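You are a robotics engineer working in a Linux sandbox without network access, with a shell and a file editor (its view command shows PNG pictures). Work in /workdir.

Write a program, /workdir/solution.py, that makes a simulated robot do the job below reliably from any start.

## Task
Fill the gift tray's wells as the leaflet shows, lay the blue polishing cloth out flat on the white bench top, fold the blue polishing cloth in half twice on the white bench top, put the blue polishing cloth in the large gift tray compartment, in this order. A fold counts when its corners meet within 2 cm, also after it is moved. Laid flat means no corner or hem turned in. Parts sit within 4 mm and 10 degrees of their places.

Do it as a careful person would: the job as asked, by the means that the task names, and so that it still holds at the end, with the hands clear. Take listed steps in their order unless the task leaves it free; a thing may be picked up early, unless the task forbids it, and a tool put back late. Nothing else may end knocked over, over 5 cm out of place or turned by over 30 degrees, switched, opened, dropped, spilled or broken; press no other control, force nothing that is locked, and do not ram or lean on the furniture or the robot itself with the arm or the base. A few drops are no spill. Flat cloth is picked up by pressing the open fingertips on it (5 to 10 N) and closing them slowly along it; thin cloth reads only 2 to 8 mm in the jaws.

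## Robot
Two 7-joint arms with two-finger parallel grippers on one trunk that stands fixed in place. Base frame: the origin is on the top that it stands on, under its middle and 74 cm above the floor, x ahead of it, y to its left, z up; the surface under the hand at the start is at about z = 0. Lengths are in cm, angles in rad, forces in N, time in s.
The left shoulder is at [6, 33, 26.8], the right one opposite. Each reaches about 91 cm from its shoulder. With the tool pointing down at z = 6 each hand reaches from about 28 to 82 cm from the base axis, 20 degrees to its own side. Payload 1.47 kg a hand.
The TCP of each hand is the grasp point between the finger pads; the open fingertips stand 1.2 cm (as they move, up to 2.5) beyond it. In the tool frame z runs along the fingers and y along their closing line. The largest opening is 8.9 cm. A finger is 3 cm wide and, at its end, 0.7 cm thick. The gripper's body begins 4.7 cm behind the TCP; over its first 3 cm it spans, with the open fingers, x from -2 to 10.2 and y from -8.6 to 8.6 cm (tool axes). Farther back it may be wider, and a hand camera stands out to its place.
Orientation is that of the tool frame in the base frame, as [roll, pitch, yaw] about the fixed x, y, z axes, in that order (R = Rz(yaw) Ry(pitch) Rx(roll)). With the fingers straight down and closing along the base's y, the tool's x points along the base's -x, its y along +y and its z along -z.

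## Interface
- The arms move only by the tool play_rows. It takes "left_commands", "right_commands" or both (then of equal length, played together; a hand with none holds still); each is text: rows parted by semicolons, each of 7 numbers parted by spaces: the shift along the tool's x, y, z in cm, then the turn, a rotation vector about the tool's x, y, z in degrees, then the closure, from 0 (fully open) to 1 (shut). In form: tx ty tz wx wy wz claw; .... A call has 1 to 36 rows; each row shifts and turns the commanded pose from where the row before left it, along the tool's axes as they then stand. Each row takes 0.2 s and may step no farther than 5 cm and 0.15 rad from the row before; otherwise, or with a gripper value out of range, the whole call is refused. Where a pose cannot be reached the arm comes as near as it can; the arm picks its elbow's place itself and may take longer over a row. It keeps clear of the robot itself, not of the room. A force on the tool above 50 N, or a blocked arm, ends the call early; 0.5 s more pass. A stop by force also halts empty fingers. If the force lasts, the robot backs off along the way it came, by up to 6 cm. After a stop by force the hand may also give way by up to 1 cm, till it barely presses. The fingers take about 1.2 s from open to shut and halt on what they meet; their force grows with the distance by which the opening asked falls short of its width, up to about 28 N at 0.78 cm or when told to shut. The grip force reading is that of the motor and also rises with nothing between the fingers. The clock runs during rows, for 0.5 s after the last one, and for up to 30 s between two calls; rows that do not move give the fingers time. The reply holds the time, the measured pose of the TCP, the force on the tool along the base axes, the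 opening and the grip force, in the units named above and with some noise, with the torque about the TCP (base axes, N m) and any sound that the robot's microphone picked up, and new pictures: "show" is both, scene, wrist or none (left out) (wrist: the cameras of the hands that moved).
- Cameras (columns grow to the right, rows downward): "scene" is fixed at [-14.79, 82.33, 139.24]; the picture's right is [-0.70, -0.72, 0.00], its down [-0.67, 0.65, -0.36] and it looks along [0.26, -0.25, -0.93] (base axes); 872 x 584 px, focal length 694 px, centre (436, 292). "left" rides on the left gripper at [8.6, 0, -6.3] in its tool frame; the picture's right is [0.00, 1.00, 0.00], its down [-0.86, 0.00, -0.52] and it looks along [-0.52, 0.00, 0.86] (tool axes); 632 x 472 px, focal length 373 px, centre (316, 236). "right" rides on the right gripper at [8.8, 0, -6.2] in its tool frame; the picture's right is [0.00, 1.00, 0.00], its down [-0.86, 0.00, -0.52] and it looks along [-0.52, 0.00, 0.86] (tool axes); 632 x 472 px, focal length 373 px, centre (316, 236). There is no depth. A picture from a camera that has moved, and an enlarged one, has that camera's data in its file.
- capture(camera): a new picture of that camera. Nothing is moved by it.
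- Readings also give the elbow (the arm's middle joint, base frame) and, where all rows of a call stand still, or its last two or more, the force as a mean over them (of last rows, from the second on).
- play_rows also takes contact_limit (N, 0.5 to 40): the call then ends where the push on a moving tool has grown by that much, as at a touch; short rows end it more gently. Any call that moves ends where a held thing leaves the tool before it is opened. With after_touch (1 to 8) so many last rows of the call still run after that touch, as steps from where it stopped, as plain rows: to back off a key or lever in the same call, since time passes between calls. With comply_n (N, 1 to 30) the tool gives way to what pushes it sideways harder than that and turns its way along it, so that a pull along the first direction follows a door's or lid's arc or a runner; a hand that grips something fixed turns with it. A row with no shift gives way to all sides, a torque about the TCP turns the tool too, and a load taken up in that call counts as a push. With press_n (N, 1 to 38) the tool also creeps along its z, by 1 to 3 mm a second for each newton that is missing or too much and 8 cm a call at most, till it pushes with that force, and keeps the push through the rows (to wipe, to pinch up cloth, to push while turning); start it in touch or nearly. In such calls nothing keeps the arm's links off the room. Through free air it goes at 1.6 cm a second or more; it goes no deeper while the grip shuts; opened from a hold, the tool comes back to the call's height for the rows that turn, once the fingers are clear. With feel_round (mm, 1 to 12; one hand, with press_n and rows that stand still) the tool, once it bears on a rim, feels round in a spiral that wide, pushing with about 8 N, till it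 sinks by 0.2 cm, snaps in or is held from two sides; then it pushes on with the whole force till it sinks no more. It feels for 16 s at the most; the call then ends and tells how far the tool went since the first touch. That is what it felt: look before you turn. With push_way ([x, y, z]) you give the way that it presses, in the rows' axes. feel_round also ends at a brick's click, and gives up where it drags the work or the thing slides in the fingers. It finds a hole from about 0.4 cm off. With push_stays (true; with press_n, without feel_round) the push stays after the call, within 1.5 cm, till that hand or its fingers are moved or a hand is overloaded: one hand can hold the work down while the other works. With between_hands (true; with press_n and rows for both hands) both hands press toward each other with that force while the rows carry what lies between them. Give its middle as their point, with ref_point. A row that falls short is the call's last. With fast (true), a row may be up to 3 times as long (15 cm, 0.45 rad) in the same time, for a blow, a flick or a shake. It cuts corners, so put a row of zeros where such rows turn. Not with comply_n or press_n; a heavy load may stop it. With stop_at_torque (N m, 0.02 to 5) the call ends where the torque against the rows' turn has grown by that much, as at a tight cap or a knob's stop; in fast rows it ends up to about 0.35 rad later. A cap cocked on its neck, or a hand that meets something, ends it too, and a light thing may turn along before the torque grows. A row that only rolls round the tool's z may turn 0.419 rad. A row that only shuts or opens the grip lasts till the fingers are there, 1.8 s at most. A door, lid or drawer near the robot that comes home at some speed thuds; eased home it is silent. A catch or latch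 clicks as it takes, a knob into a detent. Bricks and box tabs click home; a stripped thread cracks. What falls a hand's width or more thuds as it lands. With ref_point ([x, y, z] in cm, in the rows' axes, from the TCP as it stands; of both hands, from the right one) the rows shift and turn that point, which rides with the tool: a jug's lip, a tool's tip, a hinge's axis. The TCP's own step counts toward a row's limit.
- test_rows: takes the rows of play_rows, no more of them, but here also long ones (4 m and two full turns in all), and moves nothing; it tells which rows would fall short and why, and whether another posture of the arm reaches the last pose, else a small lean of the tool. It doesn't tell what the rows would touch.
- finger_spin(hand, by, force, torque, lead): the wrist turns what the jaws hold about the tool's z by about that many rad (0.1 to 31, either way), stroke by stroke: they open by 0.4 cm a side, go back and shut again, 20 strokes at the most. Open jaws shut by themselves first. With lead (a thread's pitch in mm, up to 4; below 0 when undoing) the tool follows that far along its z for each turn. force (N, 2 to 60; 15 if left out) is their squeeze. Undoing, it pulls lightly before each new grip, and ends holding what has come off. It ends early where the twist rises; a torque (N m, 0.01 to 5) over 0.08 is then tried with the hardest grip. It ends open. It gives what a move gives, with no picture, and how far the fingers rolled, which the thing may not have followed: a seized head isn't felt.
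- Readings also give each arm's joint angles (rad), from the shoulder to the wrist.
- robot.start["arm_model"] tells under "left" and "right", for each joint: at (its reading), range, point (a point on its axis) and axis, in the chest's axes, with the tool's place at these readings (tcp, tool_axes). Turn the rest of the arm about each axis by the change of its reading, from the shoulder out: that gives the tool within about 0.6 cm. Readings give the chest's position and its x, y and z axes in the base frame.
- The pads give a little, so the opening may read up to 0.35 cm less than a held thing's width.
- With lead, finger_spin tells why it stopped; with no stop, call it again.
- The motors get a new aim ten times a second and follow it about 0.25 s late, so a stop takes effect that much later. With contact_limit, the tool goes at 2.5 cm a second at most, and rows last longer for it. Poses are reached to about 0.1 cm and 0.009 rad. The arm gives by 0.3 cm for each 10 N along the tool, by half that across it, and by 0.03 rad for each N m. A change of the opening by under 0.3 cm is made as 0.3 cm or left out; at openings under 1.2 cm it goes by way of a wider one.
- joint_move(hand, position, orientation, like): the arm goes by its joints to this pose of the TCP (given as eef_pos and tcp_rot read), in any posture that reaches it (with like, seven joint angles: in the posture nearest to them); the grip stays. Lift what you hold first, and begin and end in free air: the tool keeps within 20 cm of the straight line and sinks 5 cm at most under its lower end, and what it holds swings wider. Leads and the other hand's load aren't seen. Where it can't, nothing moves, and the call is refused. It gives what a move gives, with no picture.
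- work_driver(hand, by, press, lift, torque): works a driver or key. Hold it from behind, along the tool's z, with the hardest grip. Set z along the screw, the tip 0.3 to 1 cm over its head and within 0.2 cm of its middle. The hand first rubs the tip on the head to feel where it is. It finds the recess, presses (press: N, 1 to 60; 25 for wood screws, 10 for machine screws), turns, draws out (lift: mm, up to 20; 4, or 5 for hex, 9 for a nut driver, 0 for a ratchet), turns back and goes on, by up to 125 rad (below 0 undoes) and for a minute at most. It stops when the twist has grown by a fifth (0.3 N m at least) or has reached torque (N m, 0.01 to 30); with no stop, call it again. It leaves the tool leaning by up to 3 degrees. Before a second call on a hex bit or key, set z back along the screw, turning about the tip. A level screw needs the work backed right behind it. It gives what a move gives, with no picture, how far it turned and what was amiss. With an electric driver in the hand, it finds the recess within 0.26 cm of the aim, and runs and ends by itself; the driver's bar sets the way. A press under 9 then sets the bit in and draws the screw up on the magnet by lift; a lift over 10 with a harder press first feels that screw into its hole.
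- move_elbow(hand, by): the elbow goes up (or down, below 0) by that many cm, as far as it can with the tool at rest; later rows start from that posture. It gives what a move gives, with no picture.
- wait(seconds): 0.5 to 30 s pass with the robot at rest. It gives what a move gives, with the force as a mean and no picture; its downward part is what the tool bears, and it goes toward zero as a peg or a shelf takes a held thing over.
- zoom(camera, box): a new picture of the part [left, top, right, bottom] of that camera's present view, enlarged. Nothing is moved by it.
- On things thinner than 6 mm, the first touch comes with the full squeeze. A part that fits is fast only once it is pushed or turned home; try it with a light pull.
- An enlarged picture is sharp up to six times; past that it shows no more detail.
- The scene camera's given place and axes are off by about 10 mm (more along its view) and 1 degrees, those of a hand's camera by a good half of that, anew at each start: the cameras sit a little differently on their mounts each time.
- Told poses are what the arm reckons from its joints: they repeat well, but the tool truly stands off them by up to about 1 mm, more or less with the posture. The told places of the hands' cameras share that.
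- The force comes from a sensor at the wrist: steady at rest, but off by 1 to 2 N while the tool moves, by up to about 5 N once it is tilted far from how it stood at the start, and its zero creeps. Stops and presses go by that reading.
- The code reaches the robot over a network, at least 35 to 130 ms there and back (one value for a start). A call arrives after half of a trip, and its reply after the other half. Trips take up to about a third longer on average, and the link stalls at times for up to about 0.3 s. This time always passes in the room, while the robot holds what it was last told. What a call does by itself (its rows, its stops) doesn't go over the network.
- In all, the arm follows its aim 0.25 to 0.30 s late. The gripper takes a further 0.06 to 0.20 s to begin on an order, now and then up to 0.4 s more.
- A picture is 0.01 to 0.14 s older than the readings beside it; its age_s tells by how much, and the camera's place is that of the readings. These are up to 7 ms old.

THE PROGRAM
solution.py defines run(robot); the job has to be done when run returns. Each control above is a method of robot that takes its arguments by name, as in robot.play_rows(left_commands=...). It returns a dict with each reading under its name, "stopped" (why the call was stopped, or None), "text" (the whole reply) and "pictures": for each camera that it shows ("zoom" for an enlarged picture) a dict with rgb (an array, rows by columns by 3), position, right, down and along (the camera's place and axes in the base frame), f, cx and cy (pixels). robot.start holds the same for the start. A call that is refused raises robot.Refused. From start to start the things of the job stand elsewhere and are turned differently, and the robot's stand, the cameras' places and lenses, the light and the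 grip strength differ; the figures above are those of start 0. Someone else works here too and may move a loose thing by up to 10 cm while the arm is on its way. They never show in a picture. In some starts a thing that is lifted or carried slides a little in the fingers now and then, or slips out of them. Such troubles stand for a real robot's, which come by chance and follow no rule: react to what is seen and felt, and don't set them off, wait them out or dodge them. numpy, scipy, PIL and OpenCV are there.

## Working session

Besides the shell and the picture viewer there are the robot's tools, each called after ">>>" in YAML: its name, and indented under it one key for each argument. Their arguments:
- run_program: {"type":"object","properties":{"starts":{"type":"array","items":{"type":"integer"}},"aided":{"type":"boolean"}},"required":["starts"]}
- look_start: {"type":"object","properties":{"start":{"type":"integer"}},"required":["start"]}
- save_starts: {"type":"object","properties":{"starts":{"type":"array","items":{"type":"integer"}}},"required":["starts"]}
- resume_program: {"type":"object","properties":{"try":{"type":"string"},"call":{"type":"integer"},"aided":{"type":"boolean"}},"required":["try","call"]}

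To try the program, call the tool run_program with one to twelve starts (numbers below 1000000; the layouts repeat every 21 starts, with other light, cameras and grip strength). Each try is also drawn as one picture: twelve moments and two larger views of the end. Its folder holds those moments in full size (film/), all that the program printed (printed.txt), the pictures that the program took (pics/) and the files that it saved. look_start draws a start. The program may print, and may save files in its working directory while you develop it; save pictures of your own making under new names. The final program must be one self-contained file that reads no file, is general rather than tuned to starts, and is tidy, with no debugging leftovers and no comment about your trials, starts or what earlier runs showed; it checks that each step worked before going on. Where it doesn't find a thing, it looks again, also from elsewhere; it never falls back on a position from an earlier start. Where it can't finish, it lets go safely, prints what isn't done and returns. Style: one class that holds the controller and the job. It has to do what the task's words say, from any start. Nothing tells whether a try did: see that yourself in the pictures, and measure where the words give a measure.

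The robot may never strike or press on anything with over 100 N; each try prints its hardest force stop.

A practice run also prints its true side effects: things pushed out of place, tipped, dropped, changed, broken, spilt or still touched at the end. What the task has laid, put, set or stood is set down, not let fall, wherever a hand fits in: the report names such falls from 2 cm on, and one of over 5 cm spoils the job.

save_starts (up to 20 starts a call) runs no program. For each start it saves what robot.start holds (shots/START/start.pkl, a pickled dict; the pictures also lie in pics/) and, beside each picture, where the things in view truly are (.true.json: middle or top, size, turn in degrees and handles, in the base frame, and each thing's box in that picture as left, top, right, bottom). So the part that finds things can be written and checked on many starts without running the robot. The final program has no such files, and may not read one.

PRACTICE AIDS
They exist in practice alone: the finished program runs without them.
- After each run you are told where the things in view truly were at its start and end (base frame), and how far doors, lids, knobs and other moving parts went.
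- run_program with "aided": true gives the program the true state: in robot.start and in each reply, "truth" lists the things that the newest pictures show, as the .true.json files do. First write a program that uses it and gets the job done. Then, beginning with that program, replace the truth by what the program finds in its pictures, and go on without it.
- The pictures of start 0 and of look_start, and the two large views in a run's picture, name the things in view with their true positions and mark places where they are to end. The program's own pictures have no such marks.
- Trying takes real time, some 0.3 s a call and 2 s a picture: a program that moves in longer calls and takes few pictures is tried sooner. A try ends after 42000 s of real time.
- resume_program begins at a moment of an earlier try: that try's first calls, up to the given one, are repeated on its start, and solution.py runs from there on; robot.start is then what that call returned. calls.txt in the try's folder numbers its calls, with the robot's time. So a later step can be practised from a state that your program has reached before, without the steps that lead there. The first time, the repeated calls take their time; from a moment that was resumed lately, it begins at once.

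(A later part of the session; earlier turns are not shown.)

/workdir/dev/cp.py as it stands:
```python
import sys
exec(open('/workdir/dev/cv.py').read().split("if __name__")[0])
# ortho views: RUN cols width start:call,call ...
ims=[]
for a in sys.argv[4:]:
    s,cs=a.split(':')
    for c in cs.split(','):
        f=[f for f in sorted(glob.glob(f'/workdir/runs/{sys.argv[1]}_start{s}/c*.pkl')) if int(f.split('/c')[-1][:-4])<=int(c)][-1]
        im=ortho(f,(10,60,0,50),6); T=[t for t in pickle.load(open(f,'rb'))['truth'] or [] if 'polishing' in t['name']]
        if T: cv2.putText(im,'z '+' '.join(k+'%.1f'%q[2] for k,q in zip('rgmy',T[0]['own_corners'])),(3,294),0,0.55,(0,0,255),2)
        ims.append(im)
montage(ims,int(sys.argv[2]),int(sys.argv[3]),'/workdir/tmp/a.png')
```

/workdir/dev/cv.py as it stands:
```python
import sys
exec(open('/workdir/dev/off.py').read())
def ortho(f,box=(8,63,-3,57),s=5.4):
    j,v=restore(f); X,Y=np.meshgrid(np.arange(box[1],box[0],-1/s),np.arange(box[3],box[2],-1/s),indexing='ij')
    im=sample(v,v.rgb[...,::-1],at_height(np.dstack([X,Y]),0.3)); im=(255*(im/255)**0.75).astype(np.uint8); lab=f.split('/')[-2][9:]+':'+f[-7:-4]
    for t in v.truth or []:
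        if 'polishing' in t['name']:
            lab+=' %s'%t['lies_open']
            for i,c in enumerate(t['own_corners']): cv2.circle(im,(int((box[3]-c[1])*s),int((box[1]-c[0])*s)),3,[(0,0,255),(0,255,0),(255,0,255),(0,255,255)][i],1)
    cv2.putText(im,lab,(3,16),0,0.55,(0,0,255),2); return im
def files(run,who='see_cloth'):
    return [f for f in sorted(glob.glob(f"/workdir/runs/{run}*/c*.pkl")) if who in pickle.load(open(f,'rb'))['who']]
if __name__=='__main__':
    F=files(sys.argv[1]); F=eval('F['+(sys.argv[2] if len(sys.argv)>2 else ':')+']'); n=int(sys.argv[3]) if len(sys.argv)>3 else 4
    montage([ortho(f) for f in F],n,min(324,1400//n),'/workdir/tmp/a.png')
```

>>> run_program:
  starts: [14,17,4,6,1,11,16,3,0,10,12,5]
  aided: true

```text
start 14: the program ran to its end; ended at 404 s after 228 calls; force stops 0; side effects: none; picture: runs/103_start14/film.png
truly, at the start (base frame, cm): gift tray middle [14.9, 71.1, 1.1], turned -92.0 degrees; napkin ring middle [36.1, 49.4, 1.4], turned -109.0 degrees; thimble middle [30.4, 24.3, 1.4], turned -89.0 degrees; napkin ring middle [36.3, 67.4, 1.4], turned -83.0 degrees; pill pot middle [30.4, 31.7, 1.6], turned -124.0 degrees; polish phial middle [35.7, 58.0, 2.6], turned -80.0 degrees; brooch mount middle [3.9, 86.7, 1.3], turned -104.0 degrees; blue polishing cloth middle [19.5, 44.7, 1.6], its own corners [[13.7, 49.4, 0.1], [9.6, 43.4, 1.0], [29.2, 41.0, 0.1], [22.7, 53.4, 0.1]], 26% lying open; white bench top top [29.6, 19.2, 0.0], turned -90.0 degrees; large gift tray compartment top [8.7, 71.3, 0.4], turned -92.0 degrees; yellow t-shirt middle [19.9, -7.1, 3.2], its own corners (two of the hem, then the upper outer ends) [[12.0, -7.5, 0.1], [19.2, -6.7, 0.1], [24.8, -16.9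, 0.1], [14.4, 0.6, 0.1]], the middle of its top edge [28.3, -9.3, 0.5], 20% lying open
truly, at the end (base frame, cm): gift tray middle [15.0, 71.1, 1.1], turned -92.0 degrees; blue polishing cloth middle [33.9, 26.3, 0.1], its own corners [[40.3, 7.2, 0.1], [14.7, 20.4, 0.1], [28.1, 46.4, 0.4], [52.5, 31.3, 0.3]], 96% lying open; white bench top top [29.6, 19.2, 0.0], turned -90.0 degrees; yellow t-shirt middle [19.9, -7.1, 3.2], its own corners (two of the hem, then the upper outer ends) [[12.0, -7.5, 0.1], [19.2, -6.7, 0.1], [24.8, -16.9, 0.1], [14.4, 0.6, 0.1]], the middle of its top edge [28.3, -9.3, 0.5], 20% lying open; leaflet middle [51.6, 63.0, 13.3], turned -90.0 degrees

start 17: the program ran to its end; ended at 367 s after 208 calls; force stops 0; side effects: none; picture: runs/103_start17/film.png
truly, at the start (base frame, cm): gift tray middle [15.7, 77.0, 1.1], turned -93.0 degrees; napkin ring middle [45.7, 46.1, 1.4], turned -96.0 degrees; thimble middle [33.4, 24.6, 1.4], turned -91.0 degrees; napkin ring middle [30.7, 56.6, 1.4], turned -63.0 degrees; pill pot middle [37.7, 43.9, 1.6], turned -99.0 degrees; polish phial middle [39.3, 59.9, 2.6], turned -77.0 degrees; brooch mount middle [25.5, 94.2, 1.3], turned -112.0 degrees; blue polishing cloth middle [19.5, 44.7, 1.6], its own corners [[13.6, 49.4, 0.1], [9.6, 43.4, 1.0], [29.2, 41.0, 0.1], [22.7, 53.4, 0.1]], 26% lying open; white bench top top [29.6, 19.2, 0.0], turned -90.0 degrees; large gift tray compartment top [9.5, 77.3, 0.4], turned -93.0 degrees; yellow t-shirt middle [19.9, -7.1, 3.2], its own corners (two of the hem, then the upper outer ends) [[12.0, -7.5, 0.1], [19.2, -6.7, 0.1], [24.8, -16.9, 0.1], [14.4, 0.6, 0.1]], the middle of its top edge [28.3, -9.3, 0.5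], 20% lying open
truly, at the end (base frame, cm): gift tray middle [15.7, 76.9, 1.1], turned -93.0 degrees; napkin ring middle [22.0, 70.2, 1.9], turned -95.0 degrees; thimble middle [22.4, 76.6, 1.9], turned -106.0 degrees; napkin ring middle [22.7, 83.0, 1.9], turned -78.0 degrees; pill pot middle [28.8, 82.7, 2.1], turned 157.0 degrees; polish phial middle [28.5, 76.3, 3.1], turned -77.0 degrees; brooch mount middle [28.1, 69.9, 1.8], turned -93.0 degrees; blue polishing cloth middle [36.0, 25.7, 0.2], its own corners [[35.5, 11.6, 0.5], [16.9, 19.7, 0.3], [30.1, 45.6, 0.7], [55.0, 31.2, 0.1]], 92% lying open; white bench top top [29.6, 19.2, 0.0], turned -90.0 degrees; large gift tray compartment top [9.5, 77.2, 0.4], turned -93.0 degrees; yellow t-shirt middle [19.9, -7.1, 3.2], its own corners (two of the hem, then the upper outer ends) [[12.0, -7.5, 0.1], [19.2, -6.7, 0.1], [24.8, -16.9, 0.1], [14.4, 0.6, 0.1]], the middle of its top edge [28.3, -9.3, 0.5], 20% lying open; leaflet middle [52.6, 74.1, 13.3], turned -91.0 degrees

start 4: the program ran to its end; ended at 490 s after 254 calls; force stops 0; side effects: none; picture: runs/103_start4/film.png
truly, at the start (base frame, cm): gift tray middle [17.0, 79.8, 1.1], turned -86.0 degrees; napkin ring middle [31.5, 54.1, 1.4], turned -62.0 degrees; thimble middle [26.7, 22.9, 1.4], turned -83.0 degrees; napkin ring middle [27.5, 64.3, 1.4], turned -63.0 degrees; pill pot middle [44.6, 34.2, 1.6], turned -109.0 degrees; polish phial middle [37.8, 55.9, 2.6], turned -105.0 degrees; brooch mount middle [9.8, 95.5, 1.3], turned -82.0 degrees; blue polishing cloth middle [19.5, 44.7, 1.6], its own corners [[13.7, 49.4, 0.1], [9.6, 43.4, 1.0], [29.2, 41.0, 0.1], [22.7, 53.4, 0.1]], 26% lying open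; white bench top top [29.6, 19.2, 0.0], turned -90.0 degrees; large gift tray compartment top [10.7, 79.3, 0.4], turned -86.0 degrees; yellow t-shirt middle [19.9, -7.1, 3.2], its own corners (two of the hem, then the upper outer ends) [[12.0, -7.5, 0.1], [19.2, -6.7, 0.1], [24.8, -16.9, 0.1], [14.4, 0.6, 0.1]], the middle of its top edge [28.3, -9.3, 0.5], 20% lying open
truly, at the end (base frame, cm): gift tray middle [17.0, 79.8, 1.1], turned -86.0 degrees; blue polishing cloth middle [34.1, 26.4, 0.2], its own corners [[28.1, 45.9, 0.1], [51.9, 32.3, 1.9], [40.2, 7.2, 1.3], [16.1, 20.9, 1.6]], 97% lying open; white bench top top [29.6, 19.2, 0.0], turned -90.0 degrees; large gift tray compartment top [10.7, 79.3, 0.4], turned -86.0 degrees; yellow t-shirt middle [19.9, -7.1, 3.2], its own corners (two of the hem, then the upper outer ends) [[12.0, -7.5, 0.1], [19.2, -6.7, 0.1], [24.8, -16.9, 0.1], [14.4, 0.6, 0.1]], the middle of its top edge [28.3, -9.3, 0.5], 20% lying open; leaflet middle [52.6, 62.2, 13.3], turned -88.0 degrees

start 6: the program ran to its end; ended at 419 s after 252 calls; force stops 0; side effects: none; picture: runs/103_start6/film.png
truly, at the start (base frame, cm): gift tray middle [14.4, 67.2, 1.1], turned -78.0 degrees; napkin ring middle [37.0, 52.8, 1.4], turned -93.0 degrees; thimble middle [31.0, 26.9, 1.4], turned -69.0 degrees; napkin ring middle [36.8, 63.3, 1.4], turned -87.0 degrees; pill pot middle [43.8, 41.3, 1.6], turned -58.0 degrees; polish phial middle [31.4, 50.9, 2.6], turned -102.0 degrees; brooch mount middle [2.7, 91.4, 1.3], turned -71.0 degrees; blue polishing cloth middle [19.5, 44.7, 1.6], its own corners [[13.6, 49.4, 0.1], [9.6, 43.4, 1.0], [29.2, 41.0, 0.1], [22.7, 53.4, 0.1]], 26% lying open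; white bench top top [29.6, 19.2, 0.0], turned -90.0 degrees; large gift tray compartment top [8.3, 65.9, 0.4], turned -78.0 degrees; yellow t-shirt middle [19.9, -7.1, 3.2], its own corners (two of the hem, then the upper outer ends) [[12.0, -7.5, 0.1], [19.2, -6.7, 0.1], [24.8, -16.9, 0.1], [14.4, 0.6, 0.1]], the middle of its top edge [28.3, -9.3, 0.5], 20% lying open; leaflet middle [51.3, 68.9, 13.3], turned -90.0 degrees
truly, at the end (base frame, cm): gift tray middle [14.5, 67.2, 1.1], turned -78.0 degrees; napkin ring middle [22.2, 62.3, 1.9], turned -140.0 degrees; thimble middle [20.9, 68.5, 1.9], turned -71.0 degrees; napkin ring middle [19.6, 74.7, 1.9], turned -101.0 degrees; pill pot middle [25.6, 76.1, 2.1], turned -118.0 degrees; polish phial middle [27.0, 69.9, 3.1], turned -102.0 degrees; brooch mount middle [28.3, 63.6, 1.8], turned -78.0 degrees; blue polishing cloth middle [36.0, 25.0, 0.3], its own corners [[44.5, 9.2, 1.8], [19.1, 15.9, 0.4], [26.9, 43.9, 0.1], [52.6, 32.6, 0.3]], 89% lying open; white bench top top [29.6, 19.2, 0.0], turned -90.0 degrees; large gift tray compartment top [8.4, 65.9, 0.4], turned -78.0 degrees; yellow t-shirt middle [19.9, -7.1, 3.2], its own corners (two of the hem, then the upper outer ends) [[12.0, -7.5, 0.1], [19.2, -6.7, 0.1], [24.8, -16.9, 0.1], [14.4, 0.6, 0.1]], the middle of its top edge [28.3, -9.3, 0.5], 20% lying open; leaflet middle [51.3, 68.9, 13.3], turned -90.0 degrees

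start 1: the program ran to its end; ended at 368 s after 210 calls; force stops 0; side effects: none; picture: runs/103_start1/film.png
truly, at the start (base frame, cm): gift tray middle [14.2, 76.0, 1.1], turned -89.0 degrees; napkin ring middle [31.1, 48.4, 1.4], turned -72.0 degrees; thimble middle [28.2, 27.5, 1.4], turned -91.0 degrees; napkin ring middle [27.9, 58.0, 1.4], turned -84.0 degrees; pill pot middle [35.2, 41.5, 1.6], turned -100.0 degrees; polish phial middle [37.7, 49.7, 2.6], turned -80.0 degrees; brooch mount middle [17.9, 93.6, 1.3], turned -98.0 degrees; blue polishing cloth middle [19.5, 44.7, 1.6], its own corners [[13.6, 49.4, 0.1], [9.6, 43.4, 1.0], [29.2, 41.0, 0.1], [22.7, 53.4, 0.1]], 26% lying open; white bench top top [29.6, 19.2, 0.0], turned -90.0 degrees; large gift tray compartment top [8.0, 75.9, 0.4], turned -89.0 degrees; yellow t-shirt middle [19.9, -7.1, 3.2], its own corners (two of the hem, then the upper outer ends) [[12.0, -7.5, 0.1], [19.2, -6.7, 0.1], [24.8, -16.9, 0.1], [14.4, 0.6, 0.1]], the middle of its top edge [28.3, -9.3, 0.5], 20% lying open
truly, at the end (base frame, cm): gift tray middle [14.2, 76.0, 1.1], turned -89.0 degrees; blue polishing cloth middle [34.9, 25.2, 0.4], its own corners [[41.9, 8.2, 0.9], [17.7, 17.8, 0.4], [29.2, 44.4, 0.3], [52.1, 30.5, 0.8]], 83% lying open; white bench top top [29.6, 19.2, 0.0], turned -90.0 degrees; yellow t-shirt middle [19.9, -7.1, 3.2], its own corners (two of the hem, then the upper outer ends) [[12.0, -7.5, 0.1], [19.2, -6.7, 0.1], [24.8, -16.9, 0.1], [14.4, 0.6, 0.1]], the middle of its top edge [28.3, -9.3, 0.5], 20% lying open; leaflet middle [52.2, 75.8, 13.3], turned -93.0 degrees

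start 11: the program ran to its end; ended at 363 s after 209 calls; force stops 0; side effects: none; picture: runs/103_start11/film.png
truly, at the start (base frame, cm): gift tray middle [15.0, 78.2, 1.1], turned -91.0 degrees; napkin ring middle [26.8, 54.3, 1.4], turned -104.0 degrees; napkin ring middle [35.7, 69.5, 1.4], turned -110.0 degrees; pill pot middle [29.1, 33.1, 1.6], turned -98.0 degrees; polish phial middle [34.8, 62.6, 2.6], turned -94.0 degrees; brooch mount middle [25.1, 95.2, 1.3], turned -101.0 degrees; blue polishing cloth middle [19.5, 44.7, 1.6], its own corners [[13.7, 49.4, 0.1], [9.6, 43.4, 1.0], [29.2, 41.0, 0.1], [22.7, 53.4, 0.1]], 26% lying open; white bench top top [29.6, 19.2, 0.0], turned -90.0 degrees; large gift tray compartment top [8.7, 78.4, 0.4], turned -91.0 degrees; yellow t-shirt middle [19.9, -7.1, 3.2], its own corners (two of the hem, then the upper outer ends) [[12.0, -7.5, 0.1], [19.2, -6.7, 0.1], [24.8, -16.9, 0.1], [14.4, 0.6, 0.1]], the middle of its top edge [28.3, -9.3, 0.5], 20% lying open
truly, at the end (base frame, cm): gift tray middle [15.0, 78.2, 1.1], turned -91.0 degrees; blue polishing cloth middle [35.7, 24.9, 0.5], its own corners [[43.0, 7.8, 0.3], [52.5, 25.8, 0.1], [27.8, 35.0, 1.4], [17.2, 20.0, 0.1]], 73% lying open; white bench top top [29.6, 19.2, 0.0], turned -90.0 degrees; yellow t-shirt middle [19.9, -7.1, 3.2], its own corners (two of the hem, then the upper outer ends) [[12.0, -7.5, 0.1], [19.2, -6.7, 0.1], [24.8, -16.9, 0.1], [14.4, 0.6, 0.1]], the middle of its top edge [28.3, -9.3, 0.5], 20% lying open; leaflet middle [52.1, 68.8, 13.3], turned -87.0 degrees

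start 16: the program ran to its end; ended at 357 s after 211 calls; force stops 0; side effects: none; picture: runs/103_start16/film.png
truly, at the start (base frame, cm): gift tray middle [16.3, 73.0, 1.1], turned -93.0 degrees; napkin ring middle [37.4, 50.3, 1.4], turned -74.0 degrees; thimble middle [35.0, 39.5, 1.4], turned -111.0 degrees; napkin ring middle [25.9, 58.0, 1.4], turned -98.0 degrees; pill pot middle [29.4, 51.1, 1.6], turned -95.0 degrees; polish phial middle [38.1, 60.3, 2.6], turned -76.0 degrees; brooch mount middle [20.4, 88.4, 1.3], turned -129.0 degrees; blue polishing cloth middle [19.5, 44.7, 1.6], its own corners [[13.6, 49.4, 0.1], [9.6, 43.4, 1.0], [29.2, 41.0, 0.1], [22.7, 53.4, 0.1]], 26% lying open; white bench top top [29.6, 19.2, 0.0], turned -90.0 degrees; large gift tray compartment top [10.0, 73.3, 0.4], turned -93.0 degrees; yellow t-shirt middle [19.9, -7.1, 3.2], its own corners (two of the hem, then the upper outer ends) [[12.0, -7.5, 0.1], [19.2, -6.7, 0.1], [24.8, -16.9, 0.1], [14.4, 0.6, 0.1]], the middle of its top edge [28.3, -9.3, 0.5], 20% lying open
truly, at the end (base frame, cm): gift tray middle [16.3, 72.8, 1.1], turned -93.0 degrees; brooch mount middle [28.7, 65.8, 1.8], turned -93.0 degrees; blue polishing cloth middle [35.3, 25.2, 0.4], its own corners [[41.6, 7.1, 0.7], [18.9, 16.5, 0.1], [27.7, 44.5, 0.2], [52.5, 30.3, 0.2]], 83% lying open; white bench top top [29.6, 19.2, 0.0], turned -90.0 degrees; yellow t-shirt middle [19.9, -7.1, 3.2], its own corners (two of the hem, then the upper outer ends) [[12.0, -7.5, 0.1], [19.2, -6.7, 0.1], [24.8, -16.9, 0.1], [14.4, 0.6, 0.1]], the middle of its top edge [28.3, -9.3, 0.5], 20% lying open; leaflet middle [51.7, 71.3, 13.3], turned -92.0 degrees

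start 3: the program ran to its end; ended at 426 s after 243 calls; force stops 0; side effects: none; picture: runs/103_start3/film.png
truly, at the start (base frame, cm): gift tray middle [24.7, 80.4, 1.1], turned -92.0 degrees; napkin ring middle [38.3, 51.7, 1.4], turned -97.0 degrees; thimble middle [38.3, 28.3, 1.4], turned -91.0 degrees; napkin ring middle [34.8, 64.2, 1.4], turned -72.0 degrees; pill pot middle [27.7, 32.5, 1.6], turned -110.0 degrees; polish phial middle [28.1, 52.6, 2.6], turned -91.0 degrees; brooch mount middle [4.1, 95.1, 1.3], turned -110.0 degrees; blue polishing cloth middle [19.5, 44.7, 1.6], its own corners [[13.6, 49.4, 0.1], [9.6, 43.4, 1.0], [29.2, 41.0, 0.1], [22.7, 53.4, 0.1]], 26% lying open; white bench top top [29.6, 19.2, 0.0], turned -90.0 degrees; large gift tray compartment top [18.5, 80.6, 0.4], turned -92.0 degrees; yellow t-shirt middle [19.9, -7.1, 3.2], its own corners (two of the hem, then the upper outer ends) [[12.0, -7.5, 0.1], [19.2, -6.7, 0.1], [24.8, -16.9, 0.1], [14.4, 0.6, 0.1]], the middle of its top edge [28.3, -9.3, 0.5], 20% lying open
truly, at the end (base frame, cm): gift tray middle [24.8, 80.4, 1.1], turned -92.0 degrees; napkin ring middle [31.2, 73.8, 1.9], turned -127.0 degrees; thimble middle [31.3, 80.2, 1.9], turned -105.0 degrees; napkin ring middle [31.6, 86.6, 1.9], turned -87.0 degrees; pill pot middle [37.7, 86.4, 2.1], turned -96.0 degrees; polish phial middle [37.4, 80.0, 3.1], turned -75.0 degrees; brooch mount middle [37.3, 73.6, 1.8], turned 178.0 degrees; blue polishing cloth middle [39.4, 25.2, 0.8], its own corners [[51.5, 32.4, 0.1], [39.3, 6.5, 0.7], [22.0, 30.0, 0.1], [38.5, 35.0, 1.6]], 62% lying open; white bench top top [29.6, 19.2, 0.0], turned -90.0 degrees; large gift tray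 compartment top [18.5, 80.6, 0.4], turned -92.0 degrees; yellow t-shirt middle [19.9, -7.1, 3.2], its own corners (two of the hem, then the upper outer ends) [[12.0, -7.5, 0.1], [19.2, -6.7, 0.1], [24.8, -16.9, 0.1], [14.4, 0.6, 0.1]], the middle of its top edge [28.3, -9.3, 0.5], 20% lying open; leaflet middle [53.0, 70.0, 13.3], turned -90.0 degrees

start 0: the program ran to its end; ended at 369 s after 210 calls; force stops 0; side effects: none; picture: runs/103_start0/film.png
truly, at the start (base frame, cm): gift tray middle [23.1, 80.3, 1.1], turned -88.0 degrees; napkin ring middle [45.9, 43.6, 1.4], turned -110.0 degrees; thimble middle [36.8, 26.2, 1.4], turned -66.0 degrees; napkin ring middle [30.1, 62.7, 1.4], turned -126.0 degrees; pill pot middle [29.4, 32.3, 1.6], turned -116.0 degrees; polish phial middle [34.5, 46.4, 2.6], turned -54.0 degrees; brooch mount middle [10.3, 95.4, 1.3], turned -62.0 degrees; blue polishing cloth middle [19.5, 44.7, 1.6], its own corners [[13.7, 49.4, 0.1], [9.6, 43.4, 1.0], [29.2, 41.0, 0.1], [22.7, 53.4, 0.1]], 26% lying open; white bench top top [29.6, 19.2, 0.0], turned -90.0 degrees; large gift tray compartment top [16.8, 80.1, 0.4], turned -88.0 degrees; yellow t-shirt middle [19.9, -7.1, 3.2], its own corners (two of the hem, then the upper outer ends) [[12.0, -7.5, 0.1], [19.2, -6.7, 0.1], [24.8, -16.9, 0.1], [14.4, 0.6, 0.1]], the middle of its top edge [28.3, -9.3, 0.5], 20% lying open
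truly, at the end (base frame, cm): gift tray middle [23.1, 80.3, 1.1], turned -88.0 degrees; napkin ring middle [30.0, 74.2, 1.9], turned -110.0 degrees; thimble middle [29.6, 80.6, 1.9], turned -66.0 degrees; napkin ring middle [29.4, 86.9, 1.9], turned -141.0 degrees; pill pot middle [35.5, 87.1, 2.1], turned -116.0 degrees; polish phial middle [35.8, 80.7, 3.1], turned -53.0 degrees; brooch mount middle [36.0, 74.4, 1.8], turned -88.0 degrees; blue polishing cloth middle [34.9, 19.3, 0.4], its own corners [[40.2, 5.0, 3.8], [22.6, 12.0, 0.2], [25.9, 37.9, 0.1], [44.7, 28.4, 0.7]], 71% lying open; white bench top top [29.6, 19.2, 0.0], turned -90.0 degrees; large gift tray compartment top [16.8, 80.1, 0.4], turned -88.0 degrees; yellow t-shirt middle [19.9, -7.1, 3.2], its own corners (two of the hem, then the upper outer ends) [[12.0, -7.5, 0.1], [19.2, -6.7, 0.1], [24.8, -16.9, 0.1], [14.4, 0.6, 0.1]], the middle of its top edge [28.3, -9.3, 0.5], 20% lying open; leaflet middle [52.0, 72.0, 13.3], turned -88.0 degrees

start 10: the program ran to its end; ended at 368 s after 209 calls; force stops 0; side effects: none; picture: runs/103_start10/film.png
truly, at the start (base frame, cm): gift tray middle [24.9, 80.3, 1.1], turned -89.0 degrees; napkin ring middle [33.2, 41.3, 1.4], turned -97.0 degrees; thimble middle [40.9, 29.3, 1.4], turned -88.0 degrees; napkin ring middle [31.5, 56.0, 1.4], turned -83.0 degrees; pill pot middle [44.9, 37.1, 1.6], turned -89.0 degrees; polish phial middle [38.7, 61.1, 2.6], turned -83.0 degrees; brooch mount middle [12.9, 96.8, 1.3], turned -71.0 degrees; blue polishing cloth middle [19.5, 44.7, 1.6], its own corners [[13.6, 49.4, 0.1], [9.6, 43.4, 1.0], [29.2, 41.0, 0.1], [22.7, 53.4, 0.1]], 26% lying open; white bench top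 top [29.6, 19.2, 0.0], turned -90.0 degrees; large gift tray compartment top [18.6, 80.2, 0.4], turned -89.0 degrees; yellow t-shirt middle [19.9, -7.1, 3.2], its own corners (two of the hem, then the upper outer ends) [[12.0, -7.5, 0.1], [19.2, -6.7, 0.1], [24.8, -16.9, 0.1], [14.4, 0.6, 0.1]], the middle of its top edge [28.3, -9.3, 0.5], 20% lying open
truly, at the end (base frame, cm): gift tray middle [24.9, 80.2, 1.1], turned -89.0 degrees; napkin ring middle [31.5, 73.9, 1.9], turned -102.0 degrees; polish phial middle [37.6, 80.4, 3.1], turned -83.0 degrees; brooch mount middle [37.7, 73.9, 1.8], turned -90.0 degrees; blue polishing cloth middle [34.6, 25.1, 0.4], its own corners [[44.9, 9.2, 0.1], [49.2, 26.3, 0.1], [24.5, 39.4, 0.1], [19.5, 15.7, 0.3]], 74% lying open; white bench top top [29.6, 19.2, 0.0], turned -90.0 degrees; yellow t-shirt middle [19.9, -7.1, 3.2], its own corners (two of the hem, then the upper outer ends) [[12.0, -7.5, 0.1], [19.2, -6.7, 0.1], [24.8, -16.9, 0.1], [14.4, 0.6, 0.1]], the middle of its top edge [28.3, -9.3, 0.5], 20% lying open; leaflet middle [53.1, 67.6, 13.3], turned -89.0 degrees

start 12: the program ran to its end; ended at 370 s after 209 calls; force stops 0; side effects: none; picture: runs/103_start12/film.png
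truly, at the start (base frame, cm): gift tray middle [14.8, 70.1, 1.1], turned -89.0 degrees; napkin ring middle [46.3, 39.4, 1.4], turned -96.0 degrees; thimble middle [34.2, 31.3, 1.4], turned -99.0 degrees; napkin ring middle [29.3, 53.7, 1.4], turned -64.0 degrees; pill pot middle [37.3, 43.7, 1.6], turned -57.0 degrees; polish phial middle [38.7, 61.4, 2.6], turned -96.0 degrees; brooch mount middle [22.2, 87.4, 1.3], turned -58.0 degrees; blue polishing cloth middle [19.5, 44.7, 1.6], its own corners [[13.6, 49.4, 0.1], [9.6, 43.4, 1.0], [29.2, 41.0, 0.1], [22.7, 53.4, 0.1]], 26% lying open; white bench top top [29.6, 19.2, 0.0], turned -90.0 degrees; large gift tray compartment top [8.5, 70.0, 0.4], turned -89.0 degrees; yellow t-shirt middle [19.9, -7.1, 3.2], its own corners (two of the hem, then the upper outer ends) [[12.0, -7.5, 0.1], [19.2, -6.7, 0.1], [24.8, -16.9, 0.1], [14.4, 0.6, 0.1]], the middle of its top edge [28.3, -9.3, 0.5], 20% lying open
truly, at the end (base frame, cm): gift tray middle [14.8, 70.0, 1.1], turned -89.0 degrees; brooch mount middle [27.6, 63.8, 1.8], turned -89.0 degrees; blue polishing cloth middle [35.7, 24.5, 0.3], its own corners [[40.2, 6.7, 0.8], [19.8, 16.1, 1.0], [28.0, 44.1, 0.1], [52.0, 28.7, 0.1]], 81% lying open; white bench top top [29.6, 19.2, 0.0], turned -90.0 degrees; yellow t-shirt middle [19.9, -7.1, 3.2], its own corners (two of the hem, then the upper outer ends) [[12.0, -7.5, 0.1], [19.2, -6.7, 0.1], [24.8, -16.9, 0.1], [14.4, 0.6, 0.1]], the middle of its top edge [28.3, -9.3, 0.5], 20% lying open; leaflet middle [52.6, 72.6, 13.3], turned -91.0 degrees

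start 5: the program ran to its end; ended at 366 s after 209 calls; force stops 0; side effects: none; picture: runs/103_start5/film.png
truly, at the start (base frame, cm): gift tray middle [13.6, 73.7, 1.1], turned -96.0 degrees; napkin ring middle [33.0, 42.6, 1.4], turned -74.0 degrees; thimble middle [39.7, 36.6, 1.4], turned -113.0 degrees; napkin ring middle [36.8, 64.6, 1.4], turned -93.0 degrees; pill pot middle [42.6, 31.7, 1.6], turned -91.0 degrees; polish phial middle [36.3, 50.4, 2.6], turned -119.0 degrees; brooch mount middle [20.8, 93.0, 1.3], turned -80.0 degrees; blue polishing cloth middle [19.5, 44.7, 1.6], its own corners [[13.7, 49.4, 0.1], [9.6, 43.4, 1.0], [29.2, 41.0, 0.1], [22.7, 53.4, 0.1]], 26% lying open; white bench top top [29.6, 19.2, 0.0], turned -90.0 degrees; large gift tray compartment top [7.4, 74.4, 0.4], turned -96.0 degrees; yellow t-shirt middle [19.9, -7.1, 3.2], its own corners (two of the hem, then the upper outer ends) [[12.0, -7.5, 0.1], [19.2, -6.7, 0.1], [24.8, -16.9, 0.1], [14.4, 0.6, 0.1]], the middle of its top edge [28.3, -9.3, 0.5], 20% lying open
truly, at the end (base frame, cm): gift tray middle [13.6, 73.7, 1.1], turned -96.0 degrees; napkin ring middle [20.9, 79.3, 1.9], turned -72.0 degrees; thimble middle [20.3, 73.0, 1.9], turned -128.0 degrees; napkin ring middle [19.5, 66.6, 1.9], turned -92.0 degrees; pill pot middle [27.0, 78.6, 2.1], turned 135.0 degrees; polish phial middle [26.3, 72.3, 3.1], turned -119.0 degrees; brooch mount middle [25.6, 66.0, 1.8], turned -96.0 degrees; blue polishing cloth middle [34.9, 24.3, 0.2], its own corners [[43.6, 9.4, 0.1], [21.1, 16.6, 1.0], [26.2, 43.0, 0.6], [53.0, 31.8, 0.2]], 89% lying open; white bench top top [29.6, 19.2, 0.0], turned -90.0 degrees; large gift tray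 compartment top [7.4, 74.4, 0.4], turned -96.0 degrees; yellow t-shirt middle [19.9, -7.1, 3.2], its own corners (two of the hem, then the upper outer ends) [[12.0, -7.5, 0.1], [19.2, -6.7, 0.1], [24.8, -16.9, 0.1], [14.4, 0.6, 0.1]], the middle of its top edge [28.3, -9.3, 0.5], 20% lying open; leaflet middle [50.5, 73.5, 13.3], turned -90.0 degrees
```

```bash
cd /workdir && ls && ls runs | tail -15 && A=""; for d in runs/103_start*; do s=${d##*start}; A="$A $s:999"; done; python3 dev/cp.py 103 6 220 $A; cat dev/e47.py
```

```text
__pycache__
dev
l.sh
mk.sh
montage.py
pics
runs
s.sh
shots
solution.py
src
src_077
src_078
src_091
src_094
src_096
src_100
src_101
start0
tab.py
tmp
v.sh
102_start4
102_start5
102_start6
103_start0
103_start1
103_start10
103_start11
103_start12
103_start14
103_start16
103_start17
103_start3
103_start4
103_start5
103_start6
import os
K = int(os.getcwd().split('start')[-1])
def open_out(self, cloth):
    self.draw_out(cloth)
    self.take_trailing_corner(RIGHT, -10, (3.5, 4.2, 4.9), lambda outline: length(outline - self.tips(LEFT)[:2]))
    yaws = (-70, -90)
    apart = self.hang(yaws, 29.0)
    self.robot.capture(camera='scene') if 0 else None
    self.steer(SIDE, [self.abreast(along, z, apart, yaws, splay, back)
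                      for along, z, splay, back in [(-15, 20, 25, 0), (1, 7, 10, 10), (14, 1, 0, 20)]])
    self.release([LEFT])
    self.take_trailing_corner(LEFT, LANE[2] - 90, (3.3, 3.8, 4.4), lambda outline: -outline @ toward(LANE[2]))
    self.lay_by_hem(*[((-90, -90), (-45, -135)), ((-90, -135), (-45, -135)), ((-90, -180), (-45, -180))][K % 3])
@guarded
def run(robot):
    s, j = begin(robot); j.clutter = {}; trace('hang', 'bite')
    j.find_bearings(); j.fill_wells(); j.go_home(LEFT); del j.clutter['cloth']; LOG('FILLED')
    for k in range(2):
        with suppress(RuntimeError):
            j.stand_back(); open_out(j, j.see_cloth()); break
    j.stand_back(); cloth = j.see_cloth(); short(j, frame_of(cloth))
```

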